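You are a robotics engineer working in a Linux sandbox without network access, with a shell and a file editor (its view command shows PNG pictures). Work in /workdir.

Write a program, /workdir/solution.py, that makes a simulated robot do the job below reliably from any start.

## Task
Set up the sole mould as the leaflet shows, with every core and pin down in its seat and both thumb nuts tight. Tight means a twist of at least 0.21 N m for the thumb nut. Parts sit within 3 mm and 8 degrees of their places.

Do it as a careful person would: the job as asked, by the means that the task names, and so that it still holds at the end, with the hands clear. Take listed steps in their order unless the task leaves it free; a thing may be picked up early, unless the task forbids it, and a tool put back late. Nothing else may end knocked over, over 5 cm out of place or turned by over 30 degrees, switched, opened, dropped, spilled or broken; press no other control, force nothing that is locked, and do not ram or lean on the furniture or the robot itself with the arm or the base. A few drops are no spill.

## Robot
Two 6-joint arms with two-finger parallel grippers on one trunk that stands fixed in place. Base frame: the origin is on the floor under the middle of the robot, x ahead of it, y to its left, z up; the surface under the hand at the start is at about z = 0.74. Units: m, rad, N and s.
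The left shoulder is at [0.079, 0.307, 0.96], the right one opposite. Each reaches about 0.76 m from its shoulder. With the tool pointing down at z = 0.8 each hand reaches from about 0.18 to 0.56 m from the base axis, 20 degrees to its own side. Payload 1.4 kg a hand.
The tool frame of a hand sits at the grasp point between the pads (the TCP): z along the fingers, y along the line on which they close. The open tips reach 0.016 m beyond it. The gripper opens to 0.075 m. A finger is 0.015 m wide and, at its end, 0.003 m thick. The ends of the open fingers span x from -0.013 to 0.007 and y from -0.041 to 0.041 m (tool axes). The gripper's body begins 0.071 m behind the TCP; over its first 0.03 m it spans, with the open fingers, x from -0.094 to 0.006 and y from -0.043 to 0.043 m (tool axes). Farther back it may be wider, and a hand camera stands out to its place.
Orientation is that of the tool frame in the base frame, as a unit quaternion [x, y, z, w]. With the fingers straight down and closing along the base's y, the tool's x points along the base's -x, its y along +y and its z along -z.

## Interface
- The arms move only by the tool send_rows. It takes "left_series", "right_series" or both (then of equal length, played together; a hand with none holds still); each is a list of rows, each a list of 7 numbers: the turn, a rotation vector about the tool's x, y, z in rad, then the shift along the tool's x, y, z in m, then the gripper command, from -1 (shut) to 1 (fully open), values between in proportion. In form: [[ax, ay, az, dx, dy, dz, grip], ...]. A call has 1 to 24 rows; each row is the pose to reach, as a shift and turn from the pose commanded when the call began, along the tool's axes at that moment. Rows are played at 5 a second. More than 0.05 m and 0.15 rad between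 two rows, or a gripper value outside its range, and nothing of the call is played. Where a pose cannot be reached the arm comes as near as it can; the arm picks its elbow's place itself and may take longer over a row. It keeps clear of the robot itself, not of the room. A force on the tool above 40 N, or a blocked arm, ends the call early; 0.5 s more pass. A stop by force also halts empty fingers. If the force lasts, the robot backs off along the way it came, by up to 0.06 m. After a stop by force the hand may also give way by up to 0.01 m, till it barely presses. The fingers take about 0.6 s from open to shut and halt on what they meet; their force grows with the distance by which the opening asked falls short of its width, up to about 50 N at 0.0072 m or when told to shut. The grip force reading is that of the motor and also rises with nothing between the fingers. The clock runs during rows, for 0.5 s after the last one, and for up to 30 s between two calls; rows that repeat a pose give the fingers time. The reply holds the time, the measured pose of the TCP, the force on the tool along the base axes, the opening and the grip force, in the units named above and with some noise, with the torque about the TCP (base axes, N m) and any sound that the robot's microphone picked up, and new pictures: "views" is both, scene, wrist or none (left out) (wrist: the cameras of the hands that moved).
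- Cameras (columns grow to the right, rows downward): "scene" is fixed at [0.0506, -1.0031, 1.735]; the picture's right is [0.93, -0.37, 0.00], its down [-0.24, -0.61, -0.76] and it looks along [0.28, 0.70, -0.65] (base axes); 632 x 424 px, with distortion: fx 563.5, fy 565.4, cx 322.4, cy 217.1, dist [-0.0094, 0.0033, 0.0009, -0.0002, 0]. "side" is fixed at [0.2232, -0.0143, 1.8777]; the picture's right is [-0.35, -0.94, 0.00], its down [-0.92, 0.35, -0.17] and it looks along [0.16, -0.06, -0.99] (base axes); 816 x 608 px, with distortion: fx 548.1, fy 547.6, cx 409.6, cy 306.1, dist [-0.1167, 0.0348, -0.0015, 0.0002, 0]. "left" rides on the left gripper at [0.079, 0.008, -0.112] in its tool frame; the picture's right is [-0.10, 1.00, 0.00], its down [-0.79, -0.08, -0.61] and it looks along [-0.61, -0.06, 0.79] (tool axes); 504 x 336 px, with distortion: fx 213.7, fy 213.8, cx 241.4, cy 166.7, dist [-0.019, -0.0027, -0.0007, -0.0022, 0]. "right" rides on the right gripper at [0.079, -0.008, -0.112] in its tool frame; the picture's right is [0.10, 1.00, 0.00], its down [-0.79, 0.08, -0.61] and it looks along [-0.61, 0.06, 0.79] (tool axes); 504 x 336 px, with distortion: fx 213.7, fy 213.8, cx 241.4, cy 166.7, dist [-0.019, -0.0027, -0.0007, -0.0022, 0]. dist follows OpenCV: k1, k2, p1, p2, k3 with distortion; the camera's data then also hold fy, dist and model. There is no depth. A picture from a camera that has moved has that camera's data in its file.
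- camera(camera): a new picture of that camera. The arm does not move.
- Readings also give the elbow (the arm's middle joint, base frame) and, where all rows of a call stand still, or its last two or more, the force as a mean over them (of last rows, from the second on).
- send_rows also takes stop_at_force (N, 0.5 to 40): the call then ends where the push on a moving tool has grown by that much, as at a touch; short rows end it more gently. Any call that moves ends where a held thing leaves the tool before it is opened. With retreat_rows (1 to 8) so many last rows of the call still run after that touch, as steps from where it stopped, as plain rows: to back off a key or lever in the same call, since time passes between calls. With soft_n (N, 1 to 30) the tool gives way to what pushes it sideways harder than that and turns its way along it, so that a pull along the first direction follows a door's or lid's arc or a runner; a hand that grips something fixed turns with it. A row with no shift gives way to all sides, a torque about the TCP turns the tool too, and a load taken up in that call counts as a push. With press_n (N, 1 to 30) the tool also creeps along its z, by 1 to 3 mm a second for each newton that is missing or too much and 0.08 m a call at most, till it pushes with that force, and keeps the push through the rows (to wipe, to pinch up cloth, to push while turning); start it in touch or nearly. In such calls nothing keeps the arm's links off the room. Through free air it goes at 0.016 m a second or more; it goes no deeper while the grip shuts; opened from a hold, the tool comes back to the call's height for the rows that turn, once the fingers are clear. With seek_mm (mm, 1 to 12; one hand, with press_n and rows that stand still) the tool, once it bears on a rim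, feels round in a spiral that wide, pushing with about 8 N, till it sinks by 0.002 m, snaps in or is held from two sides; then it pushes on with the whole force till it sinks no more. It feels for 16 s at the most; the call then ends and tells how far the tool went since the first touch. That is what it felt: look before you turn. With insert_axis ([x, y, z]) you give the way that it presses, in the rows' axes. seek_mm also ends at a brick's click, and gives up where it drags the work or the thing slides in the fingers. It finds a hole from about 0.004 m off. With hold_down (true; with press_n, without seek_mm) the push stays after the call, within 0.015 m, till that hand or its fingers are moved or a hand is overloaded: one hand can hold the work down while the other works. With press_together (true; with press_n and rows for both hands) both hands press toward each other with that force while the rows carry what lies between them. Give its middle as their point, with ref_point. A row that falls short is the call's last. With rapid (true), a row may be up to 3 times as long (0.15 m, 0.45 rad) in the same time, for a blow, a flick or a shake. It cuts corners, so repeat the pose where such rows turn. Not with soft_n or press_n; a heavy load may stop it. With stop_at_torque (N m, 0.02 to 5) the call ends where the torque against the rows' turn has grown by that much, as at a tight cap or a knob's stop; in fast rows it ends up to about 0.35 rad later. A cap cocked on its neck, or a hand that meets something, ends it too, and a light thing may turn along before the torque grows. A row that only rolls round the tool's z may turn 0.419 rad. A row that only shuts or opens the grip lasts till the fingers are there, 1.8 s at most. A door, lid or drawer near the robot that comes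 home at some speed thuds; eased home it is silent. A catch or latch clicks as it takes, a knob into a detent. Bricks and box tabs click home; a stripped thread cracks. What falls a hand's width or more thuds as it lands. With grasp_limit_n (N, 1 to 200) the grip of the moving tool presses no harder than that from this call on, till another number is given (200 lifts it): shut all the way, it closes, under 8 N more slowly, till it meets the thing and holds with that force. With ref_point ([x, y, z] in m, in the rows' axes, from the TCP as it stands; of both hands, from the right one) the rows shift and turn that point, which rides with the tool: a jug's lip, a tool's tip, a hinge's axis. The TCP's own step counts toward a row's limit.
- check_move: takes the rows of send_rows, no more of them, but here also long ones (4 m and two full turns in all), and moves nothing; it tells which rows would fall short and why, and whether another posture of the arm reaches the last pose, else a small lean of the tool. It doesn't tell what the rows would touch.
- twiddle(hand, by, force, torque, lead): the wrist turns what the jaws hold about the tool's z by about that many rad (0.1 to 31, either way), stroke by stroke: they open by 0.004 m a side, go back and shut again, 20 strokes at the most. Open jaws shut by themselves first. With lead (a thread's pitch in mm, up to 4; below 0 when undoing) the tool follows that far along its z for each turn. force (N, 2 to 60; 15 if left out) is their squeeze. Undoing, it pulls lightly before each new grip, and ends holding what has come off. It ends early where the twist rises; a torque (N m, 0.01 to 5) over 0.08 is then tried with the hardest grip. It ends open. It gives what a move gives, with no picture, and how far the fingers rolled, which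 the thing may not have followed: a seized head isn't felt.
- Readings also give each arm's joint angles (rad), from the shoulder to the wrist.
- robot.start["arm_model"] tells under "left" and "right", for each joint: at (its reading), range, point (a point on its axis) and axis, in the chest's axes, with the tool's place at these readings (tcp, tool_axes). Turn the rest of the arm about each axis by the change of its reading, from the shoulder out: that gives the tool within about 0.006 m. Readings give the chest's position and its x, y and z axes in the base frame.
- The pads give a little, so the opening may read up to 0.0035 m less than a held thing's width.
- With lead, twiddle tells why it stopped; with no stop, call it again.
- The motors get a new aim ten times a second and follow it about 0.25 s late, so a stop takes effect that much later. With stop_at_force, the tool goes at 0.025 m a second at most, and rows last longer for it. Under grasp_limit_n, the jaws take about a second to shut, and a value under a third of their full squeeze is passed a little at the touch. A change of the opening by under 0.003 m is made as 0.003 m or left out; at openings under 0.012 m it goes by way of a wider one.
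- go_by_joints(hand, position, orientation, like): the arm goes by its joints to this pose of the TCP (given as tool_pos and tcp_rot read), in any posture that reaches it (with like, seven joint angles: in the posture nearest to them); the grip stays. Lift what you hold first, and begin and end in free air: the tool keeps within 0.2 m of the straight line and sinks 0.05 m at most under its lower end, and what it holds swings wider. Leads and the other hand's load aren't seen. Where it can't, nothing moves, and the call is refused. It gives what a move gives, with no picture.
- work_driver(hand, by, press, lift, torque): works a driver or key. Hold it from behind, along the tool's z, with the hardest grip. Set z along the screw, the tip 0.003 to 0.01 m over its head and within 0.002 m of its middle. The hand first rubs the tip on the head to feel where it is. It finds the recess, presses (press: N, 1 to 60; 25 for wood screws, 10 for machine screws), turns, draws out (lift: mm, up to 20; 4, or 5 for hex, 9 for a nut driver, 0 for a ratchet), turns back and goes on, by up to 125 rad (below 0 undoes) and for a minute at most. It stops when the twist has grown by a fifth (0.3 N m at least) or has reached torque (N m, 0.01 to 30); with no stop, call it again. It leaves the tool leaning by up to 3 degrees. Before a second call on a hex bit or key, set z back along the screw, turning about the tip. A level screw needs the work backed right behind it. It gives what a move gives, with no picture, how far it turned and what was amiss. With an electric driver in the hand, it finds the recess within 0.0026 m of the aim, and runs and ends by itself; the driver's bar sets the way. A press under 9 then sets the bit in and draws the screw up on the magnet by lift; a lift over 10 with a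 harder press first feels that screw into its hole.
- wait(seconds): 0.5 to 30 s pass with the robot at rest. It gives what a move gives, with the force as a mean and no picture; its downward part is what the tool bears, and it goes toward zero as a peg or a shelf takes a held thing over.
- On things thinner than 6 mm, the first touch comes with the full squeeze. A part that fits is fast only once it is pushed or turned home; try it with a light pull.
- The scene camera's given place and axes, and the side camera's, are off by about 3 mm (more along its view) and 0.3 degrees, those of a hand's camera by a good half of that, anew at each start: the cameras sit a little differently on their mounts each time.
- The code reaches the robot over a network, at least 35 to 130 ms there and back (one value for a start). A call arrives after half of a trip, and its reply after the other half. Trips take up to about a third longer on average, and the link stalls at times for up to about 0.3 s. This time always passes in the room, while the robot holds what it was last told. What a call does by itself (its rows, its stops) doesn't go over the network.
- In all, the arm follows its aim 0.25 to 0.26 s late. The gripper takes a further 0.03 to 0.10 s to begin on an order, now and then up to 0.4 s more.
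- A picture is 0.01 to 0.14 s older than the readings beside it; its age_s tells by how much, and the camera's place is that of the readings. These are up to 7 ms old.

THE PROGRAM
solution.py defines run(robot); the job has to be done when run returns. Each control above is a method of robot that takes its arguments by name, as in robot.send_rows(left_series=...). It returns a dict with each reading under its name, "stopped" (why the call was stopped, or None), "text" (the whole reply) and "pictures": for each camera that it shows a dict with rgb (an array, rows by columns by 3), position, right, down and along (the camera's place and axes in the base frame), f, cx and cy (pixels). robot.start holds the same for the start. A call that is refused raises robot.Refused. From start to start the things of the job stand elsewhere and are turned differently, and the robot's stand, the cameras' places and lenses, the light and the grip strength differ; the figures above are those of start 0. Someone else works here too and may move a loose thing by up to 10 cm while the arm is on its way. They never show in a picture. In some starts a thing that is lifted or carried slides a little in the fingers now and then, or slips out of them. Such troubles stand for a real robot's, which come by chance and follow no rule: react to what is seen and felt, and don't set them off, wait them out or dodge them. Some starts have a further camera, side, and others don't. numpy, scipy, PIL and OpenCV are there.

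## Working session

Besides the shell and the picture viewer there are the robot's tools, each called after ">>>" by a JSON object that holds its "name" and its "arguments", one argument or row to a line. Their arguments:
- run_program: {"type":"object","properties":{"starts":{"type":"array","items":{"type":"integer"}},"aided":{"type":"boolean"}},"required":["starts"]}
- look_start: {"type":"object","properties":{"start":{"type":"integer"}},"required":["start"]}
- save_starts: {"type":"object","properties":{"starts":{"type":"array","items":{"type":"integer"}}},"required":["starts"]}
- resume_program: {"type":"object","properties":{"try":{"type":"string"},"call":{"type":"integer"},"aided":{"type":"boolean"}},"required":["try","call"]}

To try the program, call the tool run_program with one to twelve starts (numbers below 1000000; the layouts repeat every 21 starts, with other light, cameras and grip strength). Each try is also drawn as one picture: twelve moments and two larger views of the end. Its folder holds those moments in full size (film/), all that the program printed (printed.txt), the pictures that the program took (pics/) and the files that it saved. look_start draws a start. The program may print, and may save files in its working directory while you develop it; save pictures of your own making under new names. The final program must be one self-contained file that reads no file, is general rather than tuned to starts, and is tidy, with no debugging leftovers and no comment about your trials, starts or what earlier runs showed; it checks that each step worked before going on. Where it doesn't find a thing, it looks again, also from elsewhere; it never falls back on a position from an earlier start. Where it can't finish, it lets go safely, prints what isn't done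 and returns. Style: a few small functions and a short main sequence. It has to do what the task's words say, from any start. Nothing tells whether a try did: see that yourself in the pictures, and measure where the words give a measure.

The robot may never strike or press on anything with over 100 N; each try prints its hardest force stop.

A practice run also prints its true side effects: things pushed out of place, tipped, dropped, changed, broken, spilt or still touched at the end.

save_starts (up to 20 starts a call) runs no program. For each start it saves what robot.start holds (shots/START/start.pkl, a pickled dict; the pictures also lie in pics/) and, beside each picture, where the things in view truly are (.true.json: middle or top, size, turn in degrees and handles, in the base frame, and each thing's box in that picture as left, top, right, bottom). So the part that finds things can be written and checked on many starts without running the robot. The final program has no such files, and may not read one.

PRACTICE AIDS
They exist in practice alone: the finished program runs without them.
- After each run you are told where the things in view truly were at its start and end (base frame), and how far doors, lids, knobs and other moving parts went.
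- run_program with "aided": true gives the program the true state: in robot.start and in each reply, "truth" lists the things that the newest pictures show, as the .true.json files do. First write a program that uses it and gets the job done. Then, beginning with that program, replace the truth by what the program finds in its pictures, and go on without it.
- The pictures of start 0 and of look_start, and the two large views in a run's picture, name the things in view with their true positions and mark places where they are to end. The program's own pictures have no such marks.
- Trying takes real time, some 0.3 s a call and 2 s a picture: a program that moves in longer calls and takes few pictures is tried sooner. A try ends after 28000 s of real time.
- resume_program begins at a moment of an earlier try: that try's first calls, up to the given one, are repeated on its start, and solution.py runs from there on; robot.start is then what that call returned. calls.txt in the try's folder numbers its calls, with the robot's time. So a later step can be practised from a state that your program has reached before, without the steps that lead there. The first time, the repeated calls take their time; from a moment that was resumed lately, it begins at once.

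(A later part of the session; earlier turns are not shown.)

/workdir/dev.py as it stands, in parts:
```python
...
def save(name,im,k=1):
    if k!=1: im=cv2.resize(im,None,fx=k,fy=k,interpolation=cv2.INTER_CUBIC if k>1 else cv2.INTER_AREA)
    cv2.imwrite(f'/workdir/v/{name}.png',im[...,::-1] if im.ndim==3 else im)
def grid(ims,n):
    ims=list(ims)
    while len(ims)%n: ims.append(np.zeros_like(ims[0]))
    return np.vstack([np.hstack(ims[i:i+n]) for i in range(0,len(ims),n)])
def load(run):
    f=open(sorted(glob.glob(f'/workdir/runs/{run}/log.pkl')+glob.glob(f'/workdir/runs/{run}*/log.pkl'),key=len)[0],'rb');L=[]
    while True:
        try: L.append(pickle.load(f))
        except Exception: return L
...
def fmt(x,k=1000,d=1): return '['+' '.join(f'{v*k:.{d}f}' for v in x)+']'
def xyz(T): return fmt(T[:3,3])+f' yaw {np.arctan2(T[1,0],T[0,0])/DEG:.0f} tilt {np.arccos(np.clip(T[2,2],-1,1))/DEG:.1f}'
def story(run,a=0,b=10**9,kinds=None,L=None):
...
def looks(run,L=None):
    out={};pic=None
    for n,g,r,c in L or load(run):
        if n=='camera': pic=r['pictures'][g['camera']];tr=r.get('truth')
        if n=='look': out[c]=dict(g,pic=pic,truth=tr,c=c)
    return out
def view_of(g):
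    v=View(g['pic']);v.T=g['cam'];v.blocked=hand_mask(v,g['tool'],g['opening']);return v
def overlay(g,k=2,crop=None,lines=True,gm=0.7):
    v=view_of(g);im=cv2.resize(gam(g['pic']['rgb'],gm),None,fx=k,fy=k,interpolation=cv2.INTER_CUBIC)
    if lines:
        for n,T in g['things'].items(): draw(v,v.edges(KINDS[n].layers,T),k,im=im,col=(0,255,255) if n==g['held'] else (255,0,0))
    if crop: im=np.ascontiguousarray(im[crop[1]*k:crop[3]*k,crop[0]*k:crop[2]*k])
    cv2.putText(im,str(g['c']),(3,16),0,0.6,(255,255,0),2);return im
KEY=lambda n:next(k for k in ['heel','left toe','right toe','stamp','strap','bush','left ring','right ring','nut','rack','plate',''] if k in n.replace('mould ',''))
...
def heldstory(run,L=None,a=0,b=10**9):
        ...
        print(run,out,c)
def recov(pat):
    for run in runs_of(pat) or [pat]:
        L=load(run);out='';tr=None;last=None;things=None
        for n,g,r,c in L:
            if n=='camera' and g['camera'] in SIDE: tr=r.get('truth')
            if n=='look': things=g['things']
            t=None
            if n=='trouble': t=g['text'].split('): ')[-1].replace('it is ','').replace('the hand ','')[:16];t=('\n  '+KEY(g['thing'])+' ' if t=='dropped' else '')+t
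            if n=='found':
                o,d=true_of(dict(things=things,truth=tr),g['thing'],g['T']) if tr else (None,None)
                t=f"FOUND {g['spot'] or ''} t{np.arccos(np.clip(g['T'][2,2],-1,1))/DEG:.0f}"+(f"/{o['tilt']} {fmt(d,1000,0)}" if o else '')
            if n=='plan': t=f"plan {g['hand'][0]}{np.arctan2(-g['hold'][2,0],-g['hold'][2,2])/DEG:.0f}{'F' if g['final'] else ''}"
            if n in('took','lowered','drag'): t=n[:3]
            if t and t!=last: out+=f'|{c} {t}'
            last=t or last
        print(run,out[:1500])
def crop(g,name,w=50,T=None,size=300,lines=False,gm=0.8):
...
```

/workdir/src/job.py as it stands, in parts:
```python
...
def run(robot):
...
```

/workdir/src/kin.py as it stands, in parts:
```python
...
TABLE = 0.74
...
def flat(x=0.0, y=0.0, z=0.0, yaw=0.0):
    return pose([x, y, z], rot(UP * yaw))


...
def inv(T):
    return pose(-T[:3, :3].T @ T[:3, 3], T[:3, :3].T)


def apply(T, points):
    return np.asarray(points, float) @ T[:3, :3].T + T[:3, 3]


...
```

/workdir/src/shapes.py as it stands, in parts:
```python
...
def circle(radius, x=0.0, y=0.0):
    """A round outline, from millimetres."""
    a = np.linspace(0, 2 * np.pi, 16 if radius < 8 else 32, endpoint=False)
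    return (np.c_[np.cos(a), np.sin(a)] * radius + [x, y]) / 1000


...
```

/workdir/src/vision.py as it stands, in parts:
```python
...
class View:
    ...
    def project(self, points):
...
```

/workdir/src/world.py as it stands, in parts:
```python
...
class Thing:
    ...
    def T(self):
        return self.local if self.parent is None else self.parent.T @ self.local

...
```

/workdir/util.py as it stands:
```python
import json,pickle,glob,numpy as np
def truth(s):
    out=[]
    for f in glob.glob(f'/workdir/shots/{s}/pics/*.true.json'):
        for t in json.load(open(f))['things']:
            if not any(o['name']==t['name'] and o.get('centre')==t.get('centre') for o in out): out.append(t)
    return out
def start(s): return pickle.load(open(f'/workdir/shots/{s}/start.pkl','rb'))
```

>>> {"name": "run_program", "arguments": {
  "starts": [43,50,56,63,64,52,57,61],
  "aided": true
}}

```text
start 43: the program ran to its end; ended at 1066 s after 507 calls; force stops 0; side effects: none; picture: runs/021_start43/film.png
truly, at the start (base frame, m): heel core middle [0.395, 0.269, 0.75], turned -86.0 degrees; left toe core middle [0.56, 0.416, 0.749], turned -86.0 degrees; size stamp middle [0.413, -0.392, 0.761], turned -111.0 degrees; strap pin middle [0.454, -0.408, 0.761], turned -111.0 degrees; strap pin middle [0.44, -0.446, 0.761], turned -111.0 degrees; left mould ring middle [0.504, 0.158, 0.749], turned -101.0 degrees; heel core middle [0.476, 0.367, 0.75], turned -72.0 degrees; right toe core middle [0.566, 0.283, 0.749], turned -116.0 degrees; size stamp middle [0.399, -0.43, 0.761], turned -111.0 degrees; strap pin middle [0.492, -0.423, 0.761], turned -111.0 degrees; strap pin middle [0.477, -0.46, 0.761], turned -111.0 degrees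; right mould ring middle [0.573, -0.268, 0.749], turned -104.0 degrees; sprue bush middle [0.523, -0.457, 0.76], turned -111.0 degrees; thumb nut middle [0.637, 0.282, 0.747], turned -100.0 degrees; thumb nut middle [0.79, 0.242, 0.747], turned -88.0 degrees; pin rack middle [0.464, -0.434, 0.75], turned -111.0 degrees
truly, at the end (base frame, m): heel core middle [0.395, 0.269, 0.75], turned -86.0 degrees; left toe core middle [0.56, 0.416, 0.749], turned -86.0 degrees; size stamp middle [0.476, -0.296, 0.749], turned -128.0 degrees; strap pin middle [0.587, -0.001, 0.773], turned -135.0 degrees; strap pin middle [0.587, 0.039, 0.773], turned -116.0 degrees; left mould ring middle [0.504, 0.158, 0.749], turned -101.0 degrees; heel core middle [0.476, 0.367, 0.75], turned -72.0 degrees; right toe core middle [0.566, 0.283, 0.749], turned -116.0 degrees; size stamp middle [0.561, -0.119, 0.773], turned -104.0 degrees; strap pin middle [0.501, -0.42, 0.761], turned -119.0 degrees; strap pin middle [0.587, -0.099, 0.773], turned -95.0 degrees; right mould ring middle [0.573, -0.268, 0.749], turned -104.0 degrees; sprue bush middle [0.555, -0.05, 0.772], turned -77.0 degrees; thumb nut middle [0.477, 0.019, 0.799], turned -134.0 degrees; thumb nut middle [0.477, -0.119, 0.799], turned -131.0 degrees; pin rack middle [0.473, -0.428, 0.75], turned -117.0 degrees
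left size stamp FAILED no grip reaches it
right size stamp done
left strap pin of the left sole done
right strap pin of the left sole done
left strap pin of the right sole done
sprue bush done
left thumb nut done
right thumb nut done

start 50: the program ran to its end; ended at 2891 s after 1037 calls; force stops 0; side effects: none; picture: runs/021_start50/film.png
truly, at the start (base frame, m): heel core middle [0.357, 0.202, 0.75], turned -88.0 degrees; left toe core middle [0.598, 0.416, 0.749], turned -97.0 degrees; size stamp middle [0.487, -0.429, 0.761], turned -63.0 degrees; strap pin middle [0.526, -0.409, 0.761], turned -63.0 degrees; strap pin middle [0.544, -0.445, 0.761], turned -63.0 degrees; left mould ring middle [0.546, 0.158, 0.749], turned -91.0 degrees; heel core middle [0.477, 0.404, 0.75], turned -85.0 degrees; right toe core middle [0.576, 0.311, 0.749], turned -94.0 degrees; size stamp middle [0.505, -0.465, 0.761], turned -63.0 degrees; strap pin middle [0.562, -0.391, 0.761], turned -63.0 degrees; strap pin middle [0.58, -0.426, 0.761], turned -63.0 degrees; right mould ring middle [0.538, -0.273, 0.749], turned -90.0 degrees; sprue bush middle [0.608, -0.389, 0.76], turned -63.0 degrees; thumb nut middle [0.747, 0.301, 0.747], turned -76.0 degrees; thumb nut middle [0.696, 0.262, 0.747], turned -94.0 degrees; pin rack middle [0.551, -0.419, 0.75], turned -63.0 degrees
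truly, at the end (base frame, m): heel core middle [0.357, 0.202, 0.75], turned -88.0 degrees; left toe core middle [0.598, 0.416, 0.749], turned -97.0 degrees; size stamp middle [0.561, 0.019, 0.773], turned 123.0 degrees; strap pin middle [0.587, 0.039, 0.773], turned -116.0 degrees; strap pin middle [0.587, -0.001, 0.773], turned -17.0 degrees; left mould ring middle [0.546, 0.158, 0.749], turned -91.0 degrees; heel core middle [0.477, 0.404, 0.75], turned -85.0 degrees; right toe core middle [0.576, 0.311, 0.749], turned -94.0 degrees; size stamp middle [0.561, -0.119, 0.773], turned -87.0 degrees; strap pin middle [0.587, -0.099, 0.773], turned -29.0 degrees; strap pin middle [0.57, -0.401, 0.761], turned -41.0 degrees; right mould ring middle [0.537, -0.268, 0.749], turned -88.0 degrees; sprue bush middle [0.366, 0.001, 0.753], turned 1.0 degrees; thumb nut middle [0.797, 0.275, 0.747], turned 67.0 degrees; thumb nut middle [0.477, 0.019, 0.799], turned -129.0 degrees; pin rack middle [0.54, -0.402, 0.75], turned -45.0 degrees
left size stamp done
right size stamp done
left strap pin of the left sole done
right strap pin of the left sole done
left strap pin of the right sole done
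sprue bush FAILED it is not where it was
left thumb nut done
right thumb nut FAILED it is nowhere to be seen

start 56: the program ran to its end; ended at 1785 s after 641 calls; force stops 0; side effects: none; picture: runs/021_start56/film.png
truly, at the start (base frame, m): heel core middle [0.464, 0.275, 0.75], turned -86.0 degrees; left toe core middle [0.563, 0.401, 0.749], turned -94.0 degrees; size stamp middle [0.464, -0.416, 0.761], turned -94.0 degrees; strap pin middle [0.508, -0.419, 0.761], turned -94.0 degrees; strap pin middle [0.505, -0.459, 0.761], turned -94.0 degrees; left mould ring middle [0.554, 0.181, 0.749], turned -90.0 degrees; heel core middle [0.467, 0.405, 0.75], turned -77.0 degrees; right toe core middle [0.575, 0.284, 0.749], turned -103.0 degrees; size stamp middle [0.461, -0.456, 0.761], turned -94.0 degrees; strap pin middle [0.548, -0.422, 0.761], turned -94.0 degrees; strap pin middle [0.545, -0.462, 0.761], turned -94.0 degrees; right mould ring middle [0.467, -0.269, 0.749], turned -104.0 degrees; sprue bush middle [0.588, -0.445, 0.76], turned -94.0 degrees; thumb nut middle [0.773, 0.193, 0.747], turned -63.0 degrees; thumb nut middle [0.678, 0.317, 0.747], turned -111.0 degrees; pin rack middle [0.524, -0.44, 0.75], turned -94.0 degrees
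truly, at the end (base frame, m): heel core middle [0.464, 0.275, 0.75], turned -86.0 degrees; left toe core middle [0.563, 0.401, 0.749], turned -94.0 degrees; size stamp middle [0.561, 0.019, 0.773], turned 176.0 degrees; strap pin middle [0.587, -0.001, 0.773], turned 129.0 degrees; strap pin middle [0.587, 0.039, 0.773], turned -75.0 degrees; left mould ring middle [0.554, 0.181, 0.749], turned -90.0 degrees; heel core middle [0.467, 0.405, 0.75], turned -77.0 degrees; right toe core middle [0.575, 0.284, 0.749], turned -103.0 degrees; size stamp middle [0.561, -0.119, 0.773], turned -180.0 degrees; strap pin middle [0.546, -0.419, 0.761], turned -93.0 degrees; strap pin middle [0.587, -0.099, 0.773], turned 30.0 degrees; right mould ring middle [0.455, -0.267, 0.749], turned -101.0 degrees; sprue bush middle [0.591, -0.445, 0.768], turned -101.0 degrees; thumb nut middle [0.773, 0.193, 0.747], turned -63.0 degrees; thumb nut middle [0.736, 0.153, 0.747], turned -176.0 degrees; pin rack middle [0.522, -0.437, 0.75], turned -95.0 degrees
left size stamp done
right size stamp done
left strap pin of the left sole done
right strap pin of the left sole done
left strap pin of the right sole done
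sprue bush FAILED it is not where it was
left thumb nut FAILED it is nowhere to be seen
right thumb nut FAILED it is nowhere to be seen

start 63: the program ran to its end; ended at 1353 s after 668 calls; force stops 0; side effects: none; picture: runs/021_start63/film.png
truly, at the start (base frame, m): heel core middle [0.394, 0.298, 0.75], turned -113.0 degrees; left toe core middle [0.573, 0.394, 0.749], turned -110.0 degrees; size stamp middle [0.51, -0.391, 0.761], turned -115.0 degrees; strap pin middle [0.55, -0.409, 0.761], turned -115.0 degrees; strap pin middle [0.533, -0.445, 0.761], turned -115.0 degrees; left mould ring middle [0.469, 0.168, 0.749], turned -100.0 degrees; heel core middle [0.461, 0.294, 0.75], turned -86.0 degrees; right toe core middle [0.563, 0.312, 0.749], turned -101.0 degrees; size stamp middle [0.493, -0.427, 0.761], turned -115.0 degrees; strap pin middle [0.586, -0.426, 0.761], turned -115.0 degrees; strap pin middle [0.569, -0.462, 0.761], turned -115.0 degrees; right mould ring middle [0.558, -0.253, 0.749], turned -97.0 degrees; sprue bush middle [0.616, -0.462, 0.76], turned -115.0 degrees; thumb nut middle [0.66, 0.232, 0.747], turned -95.0 degrees; thumb nut middle [0.783, 0.235, 0.747], turned -55.0 degrees; pin rack middle [0.558, -0.435, 0.75], turned -115.0 degrees
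truly, at the end (base frame, m): heel core middle [0.394, 0.298, 0.75], turned -113.0 degrees; left toe core middle [0.573, 0.394, 0.749], turned -110.0 degrees; size stamp middle [0.561, 0.019, 0.773], turned 32.0 degrees; strap pin middle [0.587, -0.001, 0.773], turned -127.0 degrees; strap pin middle [0.587, 0.039, 0.773], turned -69.0 degrees; left mould ring middle [0.469, 0.168, 0.749], turned -100.0 degrees; heel core middle [0.461, 0.294, 0.75], turned -86.0 degrees; right toe core middle [0.563, 0.312, 0.749], turned -101.0 degrees; size stamp middle [0.561, -0.119, 0.773], turned 94.0 degrees; strap pin middle [0.588, -0.421, 0.761], turned -123.0 degrees; strap pin middle [0.587, -0.099, 0.773], turned -89.0 degrees; right mould ring middle [0.558, -0.253, 0.749], turned -97.0 degrees; sprue bush middle [0.555, -0.05, 0.772], turned -72.0 degrees; thumb nut middle [0.725, 0.34, 0.747], turned 36.0 degrees; thumb nut middle [0.783, 0.235, 0.747], turned -55.0 degrees; pin rack middle [0.56, -0.431, 0.75], turned -115.0 degrees
left size stamp done
right size stamp done
left strap pin of the left sole done
right strap pin of the left sole done
left strap pin of the right sole done
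sprue bush done
left thumb nut FAILED no grip reaches it
right thumb nut FAILED no grip reaches it

start 64: the program ran to its end; ended at 2465 s after 1376 calls; force stops 0; side effects: none; picture: runs/021_start64/film.png
truly, at the start (base frame, m): heel core middle [0.395, 0.269, 0.75], turned -86.0 degrees; left toe core middle [0.56, 0.416, 0.749], turned -86.0 degrees; size stamp middle [0.413, -0.392, 0.761], turned -111.0 degrees; strap pin middle [0.454, -0.408, 0.761], turned -111.0 degrees; strap pin middle [0.44, -0.446, 0.761], turned -111.0 degrees; left mould ring middle [0.504, 0.158, 0.749], turned -101.0 degrees; heel core middle [0.476, 0.367, 0.75], turned -72.0 degrees; right toe core middle [0.566, 0.283, 0.749], turned -116.0 degrees; size stamp middle [0.399, -0.43, 0.761], turned -111.0 degrees; strap pin middle [0.492, -0.423, 0.761], turned -111.0 degrees; strap pin middle [0.477, -0.46, 0.761], turned -111.0 degrees; right mould ring middle [0.573, -0.268, 0.749], turned -104.0 degrees; sprue bush middle [0.523, -0.457, 0.76], turned -111.0 degrees; thumb nut middle [0.637, 0.282, 0.747], turned -100.0 degrees; thumb nut middle [0.79, 0.242, 0.747], turned -88.0 degrees; pin rack middle [0.464, -0.434, 0.75], turned -111.0 degrees
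truly, at the end (base frame, m): heel core middle [0.395, 0.269, 0.75], turned -86.0 degrees; left toe core middle [0.56, 0.416, 0.749], turned -86.0 degrees; size stamp middle [0.561, 0.019, 0.773], turned -58.0 degrees; strap pin middle [0.587, -0.001, 0.773], turned -52.0 degrees; strap pin middle [0.587, 0.039, 0.773], turned -113.0 degrees; left mould ring middle [0.504, 0.156, 0.749], turned -102.0 degrees; heel core middle [0.476, 0.367, 0.75], turned -72.0 degrees; right toe core middle [0.566, 0.283, 0.749], turned -116.0 degrees; size stamp middle [0.561, -0.119, 0.773], turned 11.0 degrees; strap pin middle [0.563, -0.439, 0.761], turned -118.0 degrees; strap pin middle [0.473, -0.476, 0.746], turned 151.0 degrees; right mould ring middle [0.573, -0.268, 0.749], turned -104.0 degrees; sprue bush middle [0.555, -0.05, 0.772], turned -85.0 degrees; thumb nut middle [0.477, 0.019, 0.799], turned -24.0 degrees; thumb nut middle [0.477, -0.119, 0.799], turned -126.0 degrees; pin rack middle [0.534, -0.445, 0.75], turned -120.0 degrees
left size stamp done
right size stamp done
left strap pin of the left sole done
right strap pin of the left sole done
left strap pin of the right sole FAILED the hand can't be lined up
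sprue bush done
left thumb nut done
right thumb nut done

start 52: the program ran to its end; ended at 1689 s after 940 calls; force stops 0; side effects: none; picture: runs/021_start52/film.png
truly, at the start (base frame, m): heel core middle [0.369, 0.181, 0.75], turned -98.0 degrees; left toe core middle [0.586, 0.389, 0.749], turned -80.0 degrees; size stamp middle [0.362, -0.409, 0.761], turned -86.0 degrees; strap pin middle [0.406, -0.406, 0.761], turned -86.0 degrees; strap pin middle [0.408, -0.446, 0.761], turned -86.0 degrees; left mould ring middle [0.681, 0.158, 0.749], turned -87.0 degrees; heel core middle [0.448, 0.224, 0.75], turned -90.0 degrees; right toe core middle [0.549, 0.281, 0.749], turned -100.0 degrees; size stamp middle [0.364, -0.449, 0.761], turned -86.0 degrees; strap pin middle [0.445, -0.404, 0.761], turned -86.0 degrees; strap pin middle [0.448, -0.443, 0.761], turned -86.0 degrees; right mould ring middle [0.583, -0.303, 0.749], turned -90.0 degrees; sprue bush middle [0.489, -0.421, 0.76], turned -86.0 degrees; thumb nut middle [0.761, 0.258, 0.747], turned -84.0 degrees; thumb nut middle [0.755, 0.37, 0.747], turned -94.0 degrees; pin rack middle [0.425, -0.425, 0.75], turned -86.0 degrees
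truly, at the end (base frame, m): heel core middle [0.369, 0.181, 0.75], turned -98.0 degrees; left toe core middle [0.586, 0.389, 0.749], turned -80.0 degrees; size stamp middle [0.372, -0.414, 0.768], turned -119.0 degrees; strap pin middle [0.587, 0.039, 0.773], turned -164.0 degrees; strap pin middle [0.587, -0.001, 0.773], turned 15.0 degrees; left mould ring middle [0.681, 0.158, 0.749], turned -87.0 degrees; heel core middle [0.448, 0.224, 0.75], turned -90.0 degrees; right toe core middle [0.549, 0.281, 0.749], turned -100.0 degrees; size stamp middle [0.375, -0.455, 0.761], turned -55.0 degrees; strap pin middle [0.587, -0.099, 0.773], turned -92.0 degrees; strap pin middle [0.458, -0.443, 0.761], turned -99.0 degrees; right mould ring middle [0.585, -0.304, 0.749], turned -90.0 degrees; sprue bush middle [0.555, -0.05, 0.772], turned -109.0 degrees; thumb nut middle [0.477, -0.119, 0.799], turned -125.0 degrees; thumb nut middle [0.76, 0.534, 0.747], turned -69.0 degrees; pin rack middle [0.433, -0.426, 0.75], turned -82.0 degrees
left size stamp FAILED no grip reaches it
right size stamp FAILED the hand can't be lined up
left strap pin of the left sole done
right strap pin of the left sole done
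left strap pin of the right sole done
sprue bush done
left thumb nut FAILED it is nowhere to be seen
right thumb nut done

start 57: the program ran to its end; ended at 2190 s after 916 calls; force stops 0; side effects: none; picture: runs/021_start57/film.png
truly, at the start (base frame, m): heel core middle [0.371, 0.172, 0.75], turned -116.0 degrees; left toe core middle [0.563, 0.408, 0.749], turned -68.0 degrees; size stamp middle [0.434, -0.385, 0.761], turned -118.0 degrees; strap pin middle [0.473, -0.406, 0.761], turned -118.0 degrees; strap pin middle [0.454, -0.441, 0.761], turned -118.0 degrees; left mould ring middle [0.546, 0.166, 0.749], turned -97.0 degrees; heel core middle [0.371, 0.265, 0.75], turned -104.0 degrees; right toe core middle [0.56, 0.281, 0.749], turned -107.0 degrees; size stamp middle [0.416, -0.42, 0.761], turned -118.0 degrees; strap pin middle [0.508, -0.425, 0.761], turned -118.0 degrees; strap pin middle [0.49, -0.46, 0.761], turned -118.0 degrees; right mould ring middle [0.501, -0.266, 0.749], turned -102.0 degrees; sprue bush middle [0.536, -0.462, 0.76], turned -118.0 degrees; thumb nut middle [0.714, 0.278, 0.747], turned -123.0 degrees; thumb nut middle [0.745, 0.353, 0.747], turned -63.0 degrees; pin rack middle [0.48, -0.432, 0.75], turned -118.0 degrees
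truly, at the end (base frame, m): heel core middle [0.371, 0.172, 0.75], turned -116.0 degrees; left toe core middle [0.563, 0.408, 0.749], turned -68.0 degrees; size stamp middle [0.561, 0.019, 0.773], turned -75.0 degrees; strap pin middle [0.587, 0.039, 0.773], turned 6.0 degrees; strap pin middle [0.587, -0.001, 0.773], turned 124.0 degrees; left mould ring middle [0.546, 0.166, 0.749], turned -97.0 degrees; heel core middle [0.371, 0.265, 0.75], turned -104.0 degrees; right toe core middle [0.56, 0.281, 0.749], turned -107.0 degrees; size stamp middle [0.561, -0.119, 0.773], turned 4.0 degrees; strap pin middle [0.484, -0.469, 0.761], turned -61.0 degrees; strap pin middle [0.587, -0.099, 0.773], turned -28.0 degrees; right mould ring middle [0.501, -0.266, 0.749], turned -102.0 degrees; sprue bush middle [0.555, -0.049, 0.772], turned 34.0 degrees; thumb nut middle [0.723, 0.152, 0.747], turned -123.0 degrees; thumb nut middle [0.612, 0.279, 0.747], turned -72.0 degrees; pin rack middle [0.456, -0.479, 0.75], turned -113.0 degrees
left size stamp done
right size stamp done
left strap pin of the left sole done
right strap pin of the left sole done
left strap pin of the right sole done
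sprue bush done
left thumb nut FAILED it is nowhere to be seen
right thumb nut FAILED it is nowhere to be seen

start 61: the program ran to its end; ended at 2321 s after 848 calls; force stops 0; side effects: none; picture: runs/021_start61/film.png
truly, at the start (base frame, m): heel core middle [0.404, 0.191, 0.75], turned -84.0 degrees; left toe core middle [0.571, 0.389, 0.749], turned -78.0 degrees; size stamp middle [0.428, -0.455, 0.761], turned -73.0 degrees; strap pin middle [0.47, -0.442, 0.761], turned -73.0 degrees; strap pin middle [0.482, -0.48, 0.761], turned -73.0 degrees; left mould ring middle [0.592, 0.154, 0.749], turned -84.0 degrees; heel core middle [0.468, 0.265, 0.75], turned -60.0 degrees; right toe core middle [0.577, 0.283, 0.749], turned -105.0 degrees; size stamp middle [0.44, -0.493, 0.761], turned -73.0 degrees; strap pin middle [0.508, -0.43, 0.761], turned -73.0 degrees; strap pin middle [0.52, -0.468, 0.761], turned -73.0 degrees; right mould ring middle [0.544, -0.316, 0.749], turned -89.0 degrees; sprue bush middle [0.554, -0.437, 0.76], turned -73.0 degrees; thumb nut middle [0.694, 0.262, 0.747], turned -87.0 degrees; thumb nut middle [0.756, 0.26, 0.747], turned -63.0 degrees; pin rack middle [0.493, -0.456, 0.75], turned -73.0 degrees
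truly, at the end (base frame, m): heel core middle [0.404, 0.191, 0.75], turned -84.0 degrees; left toe core middle [0.571, 0.389, 0.749], turned -78.0 degrees; size stamp middle [0.561, 0.019, 0.773], turned 119.0 degrees; strap pin middle [0.587, 0.039, 0.773], turned 10.0 degrees; strap pin middle [0.587, -0.001, 0.773], turned -94.0 degrees; left mould ring middle [0.604, 0.175, 0.749], turned -99.0 degrees; heel core middle [0.468, 0.265, 0.75], turned -60.0 degrees; right toe core middle [0.577, 0.283, 0.749], turned -105.0 degrees; size stamp middle [0.561, -0.119, 0.773], turned -90.0 degrees; strap pin middle [0.587, -0.099, 0.773], turned -53.0 degrees; strap pin middle [0.52, -0.467, 0.761], turned -68.0 degrees; right mould ring middle [0.544, -0.316, 0.749], turned -89.0 degrees; sprue bush middle [0.755, -0.259, 0.753], turned -130.0 degrees; thumb nut middle [0.477, 0.019, 0.799], turned 176.0 degrees; thumb nut middle [0.751, 0.251, 0.747], turned 50.0 degrees; pin rack middle [0.493, -0.454, 0.75], turned -74.0 degrees
left size stamp done
right size stamp done
left strap pin of the left sole done
right strap pin of the left sole done
left strap pin of the right sole done
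sprue bush FAILED it is nowhere to be seen
left thumb nut done
right thumb nut FAILED it is nowhere to be seen
```

```bash
cd /workdir; wc -l exp/new.txt; for f in base new; do awk '{print $4, ($4=="left"||$4=="right")?$6:$5}' exp/$f.txt | sort | uniq -c | tr '\n' ';' | tr -s ' '; echo; done; python3 - <<'E'
s=open('dev.py').read()
s=s.replace("def recov(pat):","def recov(pat,only=None,w=1500):").replace("        print(run,out[:1500])","""        if only is None: print(run,out[:w]);continue
        for l in out.split('\\n'):
            if any(k in l[:14] for k in only.split()): print(run[-7:],l[:w])""")
open('dev.py','w').write(s)
exec(s)
recov('021','nut',420)
E
```

```text
173 exp/new.txt
 2 bush NONE; 25 bush ok; 2 heel BAD; 1 heel NONE; 44 heel ok; 7 left ok; 2 nut NONE; 14 nut ok; 9 right NONE; 10 right ok; 5 stamp NONE; 20 stamp ok; 1 strap BAD; 12 strap NONE; 19 strap ok;
 2 bush lead; 25 bush ok; 2 heel BAD; 45 heel ok; 7 left ok; 2 nut lead; 14 nut ok; 2 right NONE; 4 right lead; 13 right ok; 1 stamp BAD; 4 stamp lead; 20 stamp ok; 2 strap BAD; 10 strap lead; 20 strap ok;
start43   nut dropped|415 FOUND  t0/0 [-0 0 -0]|415 plan l34F|423 too|439 low|444 dra|468 plan l37F|476 too|479 it slipped out o|486 FOUND  t0/0 [-0 -0 -0]|486 plan l37F|494 too|502 low
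start50   nut dropped|774 FOUND  t180/180 [-1 0 -1]|774 plan l-137|782 too|805 FOUND  t0/0 [-0 1 -0]|805 plan l4F|813 too|825 low|830 dra|840 plan l31F|848 too|853 
start50   nut dropped|932 FOUND  t180/180 [-1 -0 -1]|932 dra|1036 nowhere to be se
start52   nut dropped|868 nowhere to be se|869 dra|879 plan l31F|889 too|893 
start52   nut dropped|905 FOUND  t0/0 [-0 0 -0]|905 plan l31F|915 too|935 low
start56   nut dropped|573 nowhere to be se
start57   nut dropped|768 FOUND  t90/0 [187 64 -27]|768 plan l-47|770 not where it was|836 nowhere to be se|837 dra|847 plan l34F|855 too|860 
start57   nut dropped|915 nowhere to be se
start61   nut dropped|673 FOUND  t180/180 [-0 -1 -2]|673 plan l-137|681 too|697 FOUND  t90/90 [1 -0 -0]|697 plan r91|705 too|720 FOUND  t90/90 [-0 0 -0]|720 plan r53|728 too|744 FOUND  t0/0 [-1 0 -0]|744 plan l1F|754 too|764 low|769 dra|780 plan l37F|788 too|793 
start61   nut dropped|847 nowhere to be se
start63   nut dropped|667 FOUND  t180/180 [-1 -1 -1]|667 no grip reaches 
start64   nut dropped|1269 FOUND  t127/23 [1 -3 -3]|1269 dra|1283 FOUND  t0/0 [0 -0 -0]|1283 plan l19F|1291 too|1301 low|1306 dra|1330 plan l37F|1338 too|1342 
start64   nut dropped|1353 FOUND  t0/0 [0 -0 -0]|1353 plan l37F|1361 too|1371 low
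```

```bash
cd /workdir; cat >> dev.py <<'E'
def marked(g,key,at=None,k=1):
    im=overlay(g,k,lines=False);M=g['things']['plate']@inv(flat(0.579,-0.05,TABLE,-np.pi/2))
    for o in g['truth'] or []:
        if 'centre' in o and KEY(o['name'])==key and (at is None or np.hypot(*np.subtract(o['centre'][:2],at))<0.01):
            u=view_of(g).project(apply(M,o['centre']))*k;cv2.circle(im,tuple(np.int32(u).tolist()),25*k,(255,0,0),1);cv2.putText(im,str(o['tilt']),tuple((np.int32(u)+22).tolist()),0,0.4,(255,0,0),1)
    return im
E
python3 - <<'E'
exec(open('dev.py').read())
ims=[]
for run,k,at in (('021_start52',0,(0.76,0.534)),('021_start56',0,(0.736,0.153)),('021_start57',1,(0.612,0.279)),('021_start61',1,(0.751,0.251))):
    L=load(run);a=[c for n,g,r,c in L if n=='trouble' and 'nut' in g['thing'] and g['text']=='dropped'][k]
    LK=looks(run,L);cs=[c for c in LK if c>a][:3]
    ims+=[marked(LK[c],'nut') for c in cs]
    print(run,a,[(n,fmt(T[:3,3],1000,0)) for n,T in LK[cs[0]]['things'].items() if 'nut' in n])
    best={}
    for n,g,r,c in L:
        if n=='option' and a<c<a+100:
            ev=((g['scores']+0.1)*g['lengths']*1000)
            if c not in best or ev.max()>best[c][0]: best[c]=(ev.max(),g)
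    for c,(e,g) in list(best.items())[:4]: print('  ',c,f'{e:.0f}',xyz(g['T']),fmt(g['scores'],100,0),fmt(g['lengths'],1000,0))
save('a',grid(ims,3))
E
```

```text
021_start52 808 [('left thumb nut', '[755 264 740]')]
   814 50 [755.1 539.6 740.0] yaw -2 tilt 0.0 [39 -58 31] [103 0 54]
   823 39 [754.7 540.4 740.0] yaw 0 tilt 0.0 [-58 39 -58] [0 78 0]
   830 15 [866.2 -364.6 754.4] yaw -11 tilt 90.0 [-36 8 7] [53 33 87]
   837 10 [422.3 222.2 754.4] yaw 93 tilt 90.0 [-69 -39 -1] [69 30 114]
021_start56 518 []
   524 46 [735.6 154.6 740.0] yaw 35 tilt 0.0 [34 36 35] [65 80 101]
   533 7 [729.9 156.8 754.4] yaw 5 tilt 90.0 [-58 -58 -1] [0 0 74]
   540 68 [771.9 195.3 740.0] yaw -3 tilt 0.0 [41 -9 41] [132 17 133]
   547 8 [885.0 -384.2 754.4] yaw 177 tilt 90.0 [-42 -22 -2] [52 32 93]
021_start57 860 []
   866 75 [608.6 281.3 740.0] yaw 68 tilt 0.0 [37 31 39] [114 143 153]
   872 65 [719.4 153.1 740.0] yaw -2 tilt 0.0 [40 -13 41] [117 18 126]
   881 62 [719.3 152.4 740.0] yaw 73 tilt 0.0 [41 5 40] [119 27 124]
   888 15 [883.7 -385.4 754.4] yaw 176 tilt 90.0 [-18 -15 9] [87 31 83]
021_start61 793 [('right thumb nut', '[482 21 792]')]
   799 32 [757.0 252.7 755.0] yaw 1 tilt 180.0 [31 30 34] [68 68 73]
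   808 67 [756.3 252.8 755.0] yaw 2 tilt 180.0 [40 28 39] [133 60 120]
   815 12 [747.4 -267.2 754.4] yaw 120 tilt 90.0 [-58 19 -38] [0 41 45]
   822 21 [565.1 367.0 774.4] yaw -162 tilt 90.0 [6 -58 -49] [130 0 33]
```

View /workdir/v/a.png

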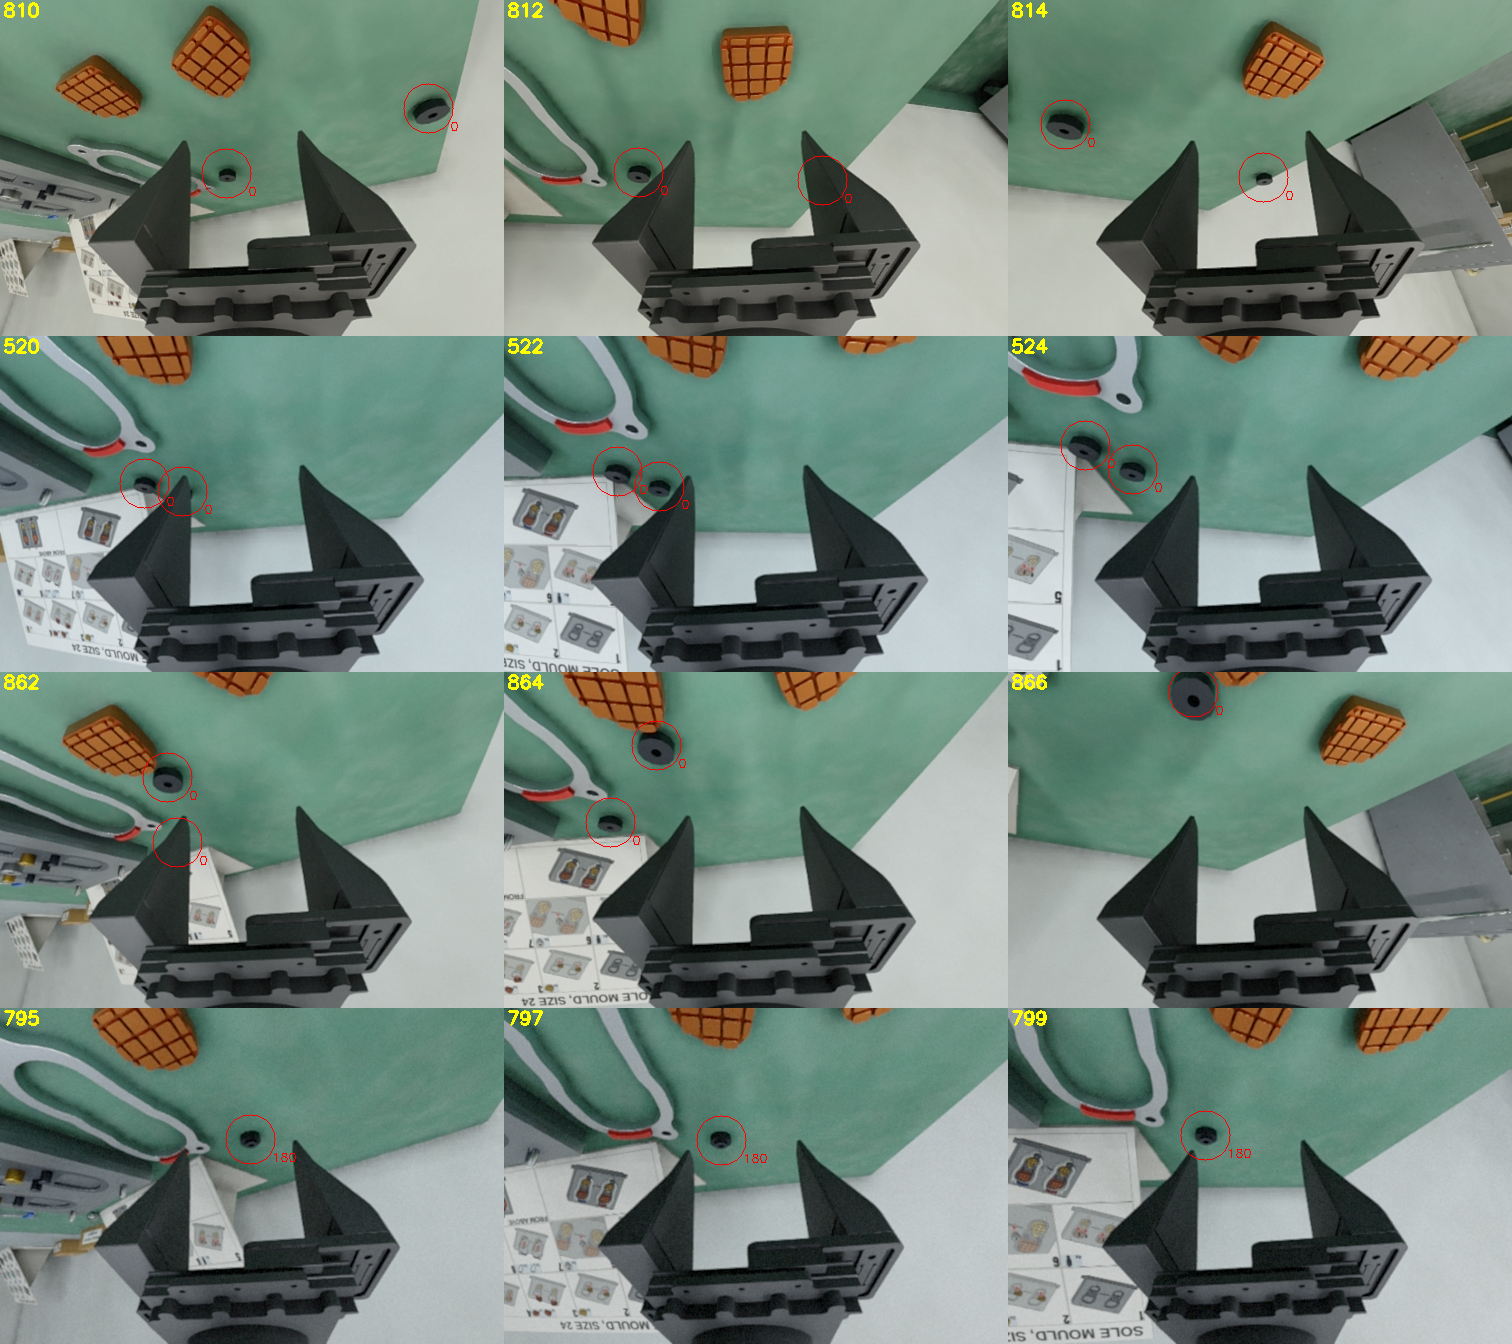

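```bash
cd /workdir; python3 - <<'E'
exec(open('dev.py').read())
for r,k in (('43','stamp'),('50','bush'),('56','bush'),('64','strap'),('52','stamp'),('61','bush')): recov('021_start'+r,k,800)
E
```

```text
start43   stamp dropped|63 FOUND  t90/91 [-340 -376 21]|63 no grip reaches |64 plan r19F|72 too|76 
start43   stamp dropped|103 FOUND  t90/91 [-1 -1 1]|103 plan r-45|109 not where it was|116 FOUND  t90/91 [-1 0 1]|116 plan r-45|126 too|142 low|147 plan r19F|155 too|165 low|170 plan r40F|178 too|183 
start50   bush dropped|405 FOUND  t40/40 [-1 1 -0]|439 FOUND  t90/90 [-1 0 0]|439 plan r49|447 too|459 low|502 it doesn't go in|516 FOUND  t91/90 [-2 0 0]|516 plan r51|524 too|536 low|541 it doesn't sit i|547 FOUND  t180/180 [-0 2 0]|547 plan r-136|553 not where it was|556 FOUND  t180/180 [-0 2 0]|556 plan r-136|564 too|580 FOUND  t90/90 [-1 -2 0]|580 plan l91|588 too|635 FOUND  t0/90 [-263 265 -1]|635 plan r28F|637 not where it was|643 FOUND  t0/90 [-284 296 -1]|643 plan r31F|651 it has moved|651 plan r28F|654 not where it was|672 FOUND  t0/90 [-262 254 -1]|672 plan r28F|674 not where it was|733 FOUND  t0/90 [-364 -115 -1]|733 dra|735 not where it was|750 FOUND  t90/90 [-244 -390 0]|751 plan l40F|761 too|766 
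start56   bush dropped|378 FOUND  t40/41 [37 -124 20]|378 plan r46F|380 not where it was|386 FOUND  t40/41 [37 -119 20]|386 plan r52F|388 not where it was|394 FOUND  t40/41 [29 -125 20]|394 plan r-20F|398 not where it was|405 FOUND  t40/41 [32 -126 20]|405 plan r-27|415 the jaws didn't |422 FOUND  t40/41 [32 -126 20]|422 plan r-27|432 the jaws didn't |439 FOUND  t40/41 [36 -124 20]|439 plan r46F|441 not where it was|447 FOUND  t40/41 [32 -126 20]|447 plan r-5|449 not where it was|455 FOUND  t40/41 [32 -126 20]|455 plan r-8|463 the jaws didn't |470 FOUND  t40/41 [42 -132 20]|470 plan r-17F|474 not where it was|481 FOUND  t40/41 [39 -132 20]|481 plan r-23F|489 not where it was|496 FOUND  t40/41 [42 -132 20]|496 plan r-17F|498 not where it was|504 FOUND  t40/41 [42 -132 20]|505 plan l34F|513 too|518 
start64   strap dropped|461 FOUND  t0/0 [1 0 0]|461 plan r40F|469 too|479 low|484 plan r34F|492 too|496 
start64   strap dropped|508 FOUND  t90/90 [-1 -1 0]|508 plan r-45|512 not where it was|519 FOUND  t90/90 [-1 -0 0]|519 plan r-45|527 too|543 low|548 plan r34F|556 too|566 low|571 plan r25F|579 too|584 
start64   strap dropped|591 FOUND  t90/90 [-0 1 0]|591 plan r-91|597 not where it was|604 FOUND  t90/90 [0 -0 0]|604 plan r-91|614 too|629 FOUND  t90/90 [-0 1 0]|629 plan r-47|639 too|649 low|732 it doesn't go in|745 FOUND  t90/90 [-1 -0 0]|745 plan r-47|757 too|771 low|842 it doesn't go in|855 FOUND  t90/90 [-0 -0 0]|855 plan r-47|865 too|877 low|938 it doesn't go in|951 FOUND  t90/90 [-0 -0 0]|951 plan r-47|959 too|971 low|1038 it doesn't go in|1051 FOUND  t90/90 [-1 0 0]|1051 plan r-47|1063 too|1077 low|1136 it doesn't go in|1149 FOUND  t90/90 [-0 0 0]|1149 plan r-47|1163 too|1177 low|1182 it doesn't sit i|1194 FOUND  t0/0 [-4 1 6]|1194 plan r25F|1211 can't be lined u|1213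 plan r25F|1215 not where it was|1217 plan r25F|1225 too|1237 low|1242 plan l31F|1251 too|1256 
start52   stamp dropped|65 FOUND  t90/91 [-179 -294 1]|65 no grip reaches |66 plan r19F|74 too|79 
start52   stamp dropped|86 FOUND  t90/91 [-0 1 1]|86 plan r-45|92 not where it was|99 FOUND  t90/91 [-1 0 1]|99 plan r-45|107 too|146 can't be lined u|159 FOUND  t90/91 [2 -2 1]|159 plan r-45|169 too|208 can't be lined u|221 FOUND  t90/90 [1 -1 -0]|221 plan r-45|233 too|272 can't be lined u|285 FOUND  t90/90 [2 -2 1]|285 plan r-45|295 too|334 can't be lined u|347 FOUND  t90/91 [0 -2 1]|347 plan r-45|357 too|396 can't be lined u|409 FOUND  t90/90 [1 -1 -0]|409 plan r-45|419 too|458 can't be lined u|471 FOUND  t90/90 [3 -1 -0]|471 plan r-45|481 too|520 can't be lined u|528 plan r40F|536 too|541 
start61   bush dropped|415 FOUND  t90/90 [-1 -1 0]|415 plan r100|425 not where it was|479 FOUND  t40/90 [261 -402 5]|479 plan r-14F|483 not where it was|491 FOUND  t40/90 [261 -403 5]|491 plan r-8|511 the jaws didn't |520 FOUND  t40/90 [260 -415 5]|520 plan r5|524 not where it was|532 FOUND  t40/90 [260 -416 5]|532 plan r-2|542 the jaws didn't |551 FOUND  t40/90 [249 -431 5]|565 FOUND  t40/90 [257 -433 5]|565 plan r-9|571 not where it was|580 FOUND  t40/90 [256 -432 5]|580 plan r32|594 the jaws didn't |645 nowhere to be se|646 plan l45F|656 too|661 
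```

```bash
cd /workdir; python3 - <<'E'
exec(open('dev.py').read())
L=load('021_start64');LK=looks('',L)
story('',636,668,'took trim lowered pushed trouble inhand',L);heldstory('',L,636,735)
ims=[overlay(LK[c],1) for c in (639,649,652)]
L=load('021_start52');LK=looks('',L)
story('',104,124,'took trim lowered pushed trouble state',L);heldstory('',L,104,146)
ims+=[overlay(LK[c],1) for c in [k for k in LK if k>=107][0:9:4]]
save('a',grid(ims,3))
E
```

```text
637 trim error=[0.5 0.6 -0.7 -0.4 -8.3 -5.4]
639 took thing=right strap pin of the right sole local=[-15.0 -0.0 30.2] yaw -90 tilt 132.5
641 inhand thing=right strap pin of the right sole share=0.868 by=[0.0 0.0 0.2 0.0 1.5 0.5]
644 inhand thing=right strap pin of the right sole share=0.979 by=[-0.1 -0.2 -0.3 1.4 0.3 0.0]
646 inhand thing=right strap pin of the right sole share=1 by=[-0.1 -0.1 -0.3 1.3 -0.6 -0.0]
646 trim error=[1.3 -3.5 0.4 -2.4 -9.5 -3.1]
648 inhand thing=right strap pin of the right sole share=1 by=[-0.1 -0.1 -0.3 1.5 -0.4 -0.0]
648 trim error=[0.4 -0.1 1.6 18.7 -17.8 1.3]
649 lowered thing=right strap pin of the right sole error=[-0.3 2.1 -13.4 11.8 -18.9 3.6]
651 inhand thing=right strap pin of the right sole share=1 by=[-0.1 -0.1 -0.3 1.4 -0.6 0.0]
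651 pushed thing=right strap pin of the right sole error=[-8.1 1.3 -13.7 -8.1 12.6 4.0] gap=0.0138
653 inhand thing=right strap pin of the right sole share=1 by=[-0.1 -0.1 -0.3 1.0 0.1 0.0]
655 inhand thing=right strap pin of the right sole share=1 by=[-0.1 -0.1 -0.3 1.1 0.3 0.0]
655 trim error=[-2.0 -2.0 -2.5 -3.6 8.4 -4.3]
657 inhand thing=right strap pin of the right sole share=0.999 by=[-0.1 -0.1 -0.3 1.3 -0.0 -0.0]
657 trim error=[2.3 -0.7 2.9 20.4 -8.8 -16.1]
659 inhand thing=right strap pin of the right sole share=0.999 by=[-0.1 -0.1 -0.3 1.3 -0.5 -0.0]
659 trim error=[-0.2 -1.4 0.2 0.2 -16.4 3.2]
661 inhand thing=right strap pin of the right sole share=0.998 by=[-0.2 -0.1 -0.3 1.1 -0.2 -0.0]
661 trim error=[0.2 0.5 -0.1 10.8 -17.2 2.7]
662 lowered thing=right strap pin of the right sole error=[1.2 0.2 -11.9 -2.0 -30.0 2.2]
664 inhand thing=right strap pin of the right sole share=0.998 by=[-0.0 -0.1 -0.3 1.8 -0.5 -0.0]
664 pushed thing=right strap pin of the right sole error=[-6.0 0.2 -11.6 -15.0 -2.0 2.7] gap=0.0117
666 inhand thing=right strap pin of the right sole share=1 by=[-0.0 -0.1 -0.2 1.2 -0.4 0.0]
666 pushed thing=right strap pin of the right sole error=[-11.1 0.4 -10.4 -34.8 21.2 5.5] gap=0.0106
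668 inhand thing=right strap pin of the right sole share=1 by=[-0.0 -0.1 -0.3 1.1 -0.5 0.0]
668 pushed thing=right strap pin of the right sole error=[-16.0 0.1 -9.7 -56.0 45.6 7.7] gap=0.00999

right strap pin of the right sole: 641 [-1.1 0.3 0.2] t90/90 | 653 [0.3 -0.1 0.3] t1/1 | 655 [-1.1 1.5 1.5] t0/1 | 657 [0.9 0.4 1.9] t1/1 | 664 [-0.5 0.2 2.4] t1/1 | 668 [-0.8 0.7 4.4] t5/4 | 670 [-0.1 0.0 1.8] t5/5 | 672 [-0.3 1.1 -1.3] t1/1 | 674 [1.2 1.3 -1.4] t1/1 | 678 [0.0 -0.7 -1.2] t1/1 | 683 [0.4 2.0 -0.9] t1/1 | 685 [0.2 0.2 -1.2] t2/1 | 687 [-1.2 0.1 3.6] t0/0 | 695 [0.1 0.2 4.0] t1/1 | 703 [-1.0 -1.2 3.1] t2/2 | 708 [-1.0 0.8 3.5] t2/2 | 710 [-0.2 0.9 5.0] t4/3 | 714 [-0.7 -0.4 4.1] t5/5 | 716 [-0.1 1.3 -3.9] t0/0 | 724 [1.3 2.6 -2.9] t1/0 | 726 [0.3 1.1 -3.6] t1/1 | 731 [0.6 2.6 -2.6] t3/3 | 735 [2.3 0.4 -0.7] t90/90 | Traceback (most recent call last):
  File "<stdin>", line 4, in <module>
KeyError: 649
```

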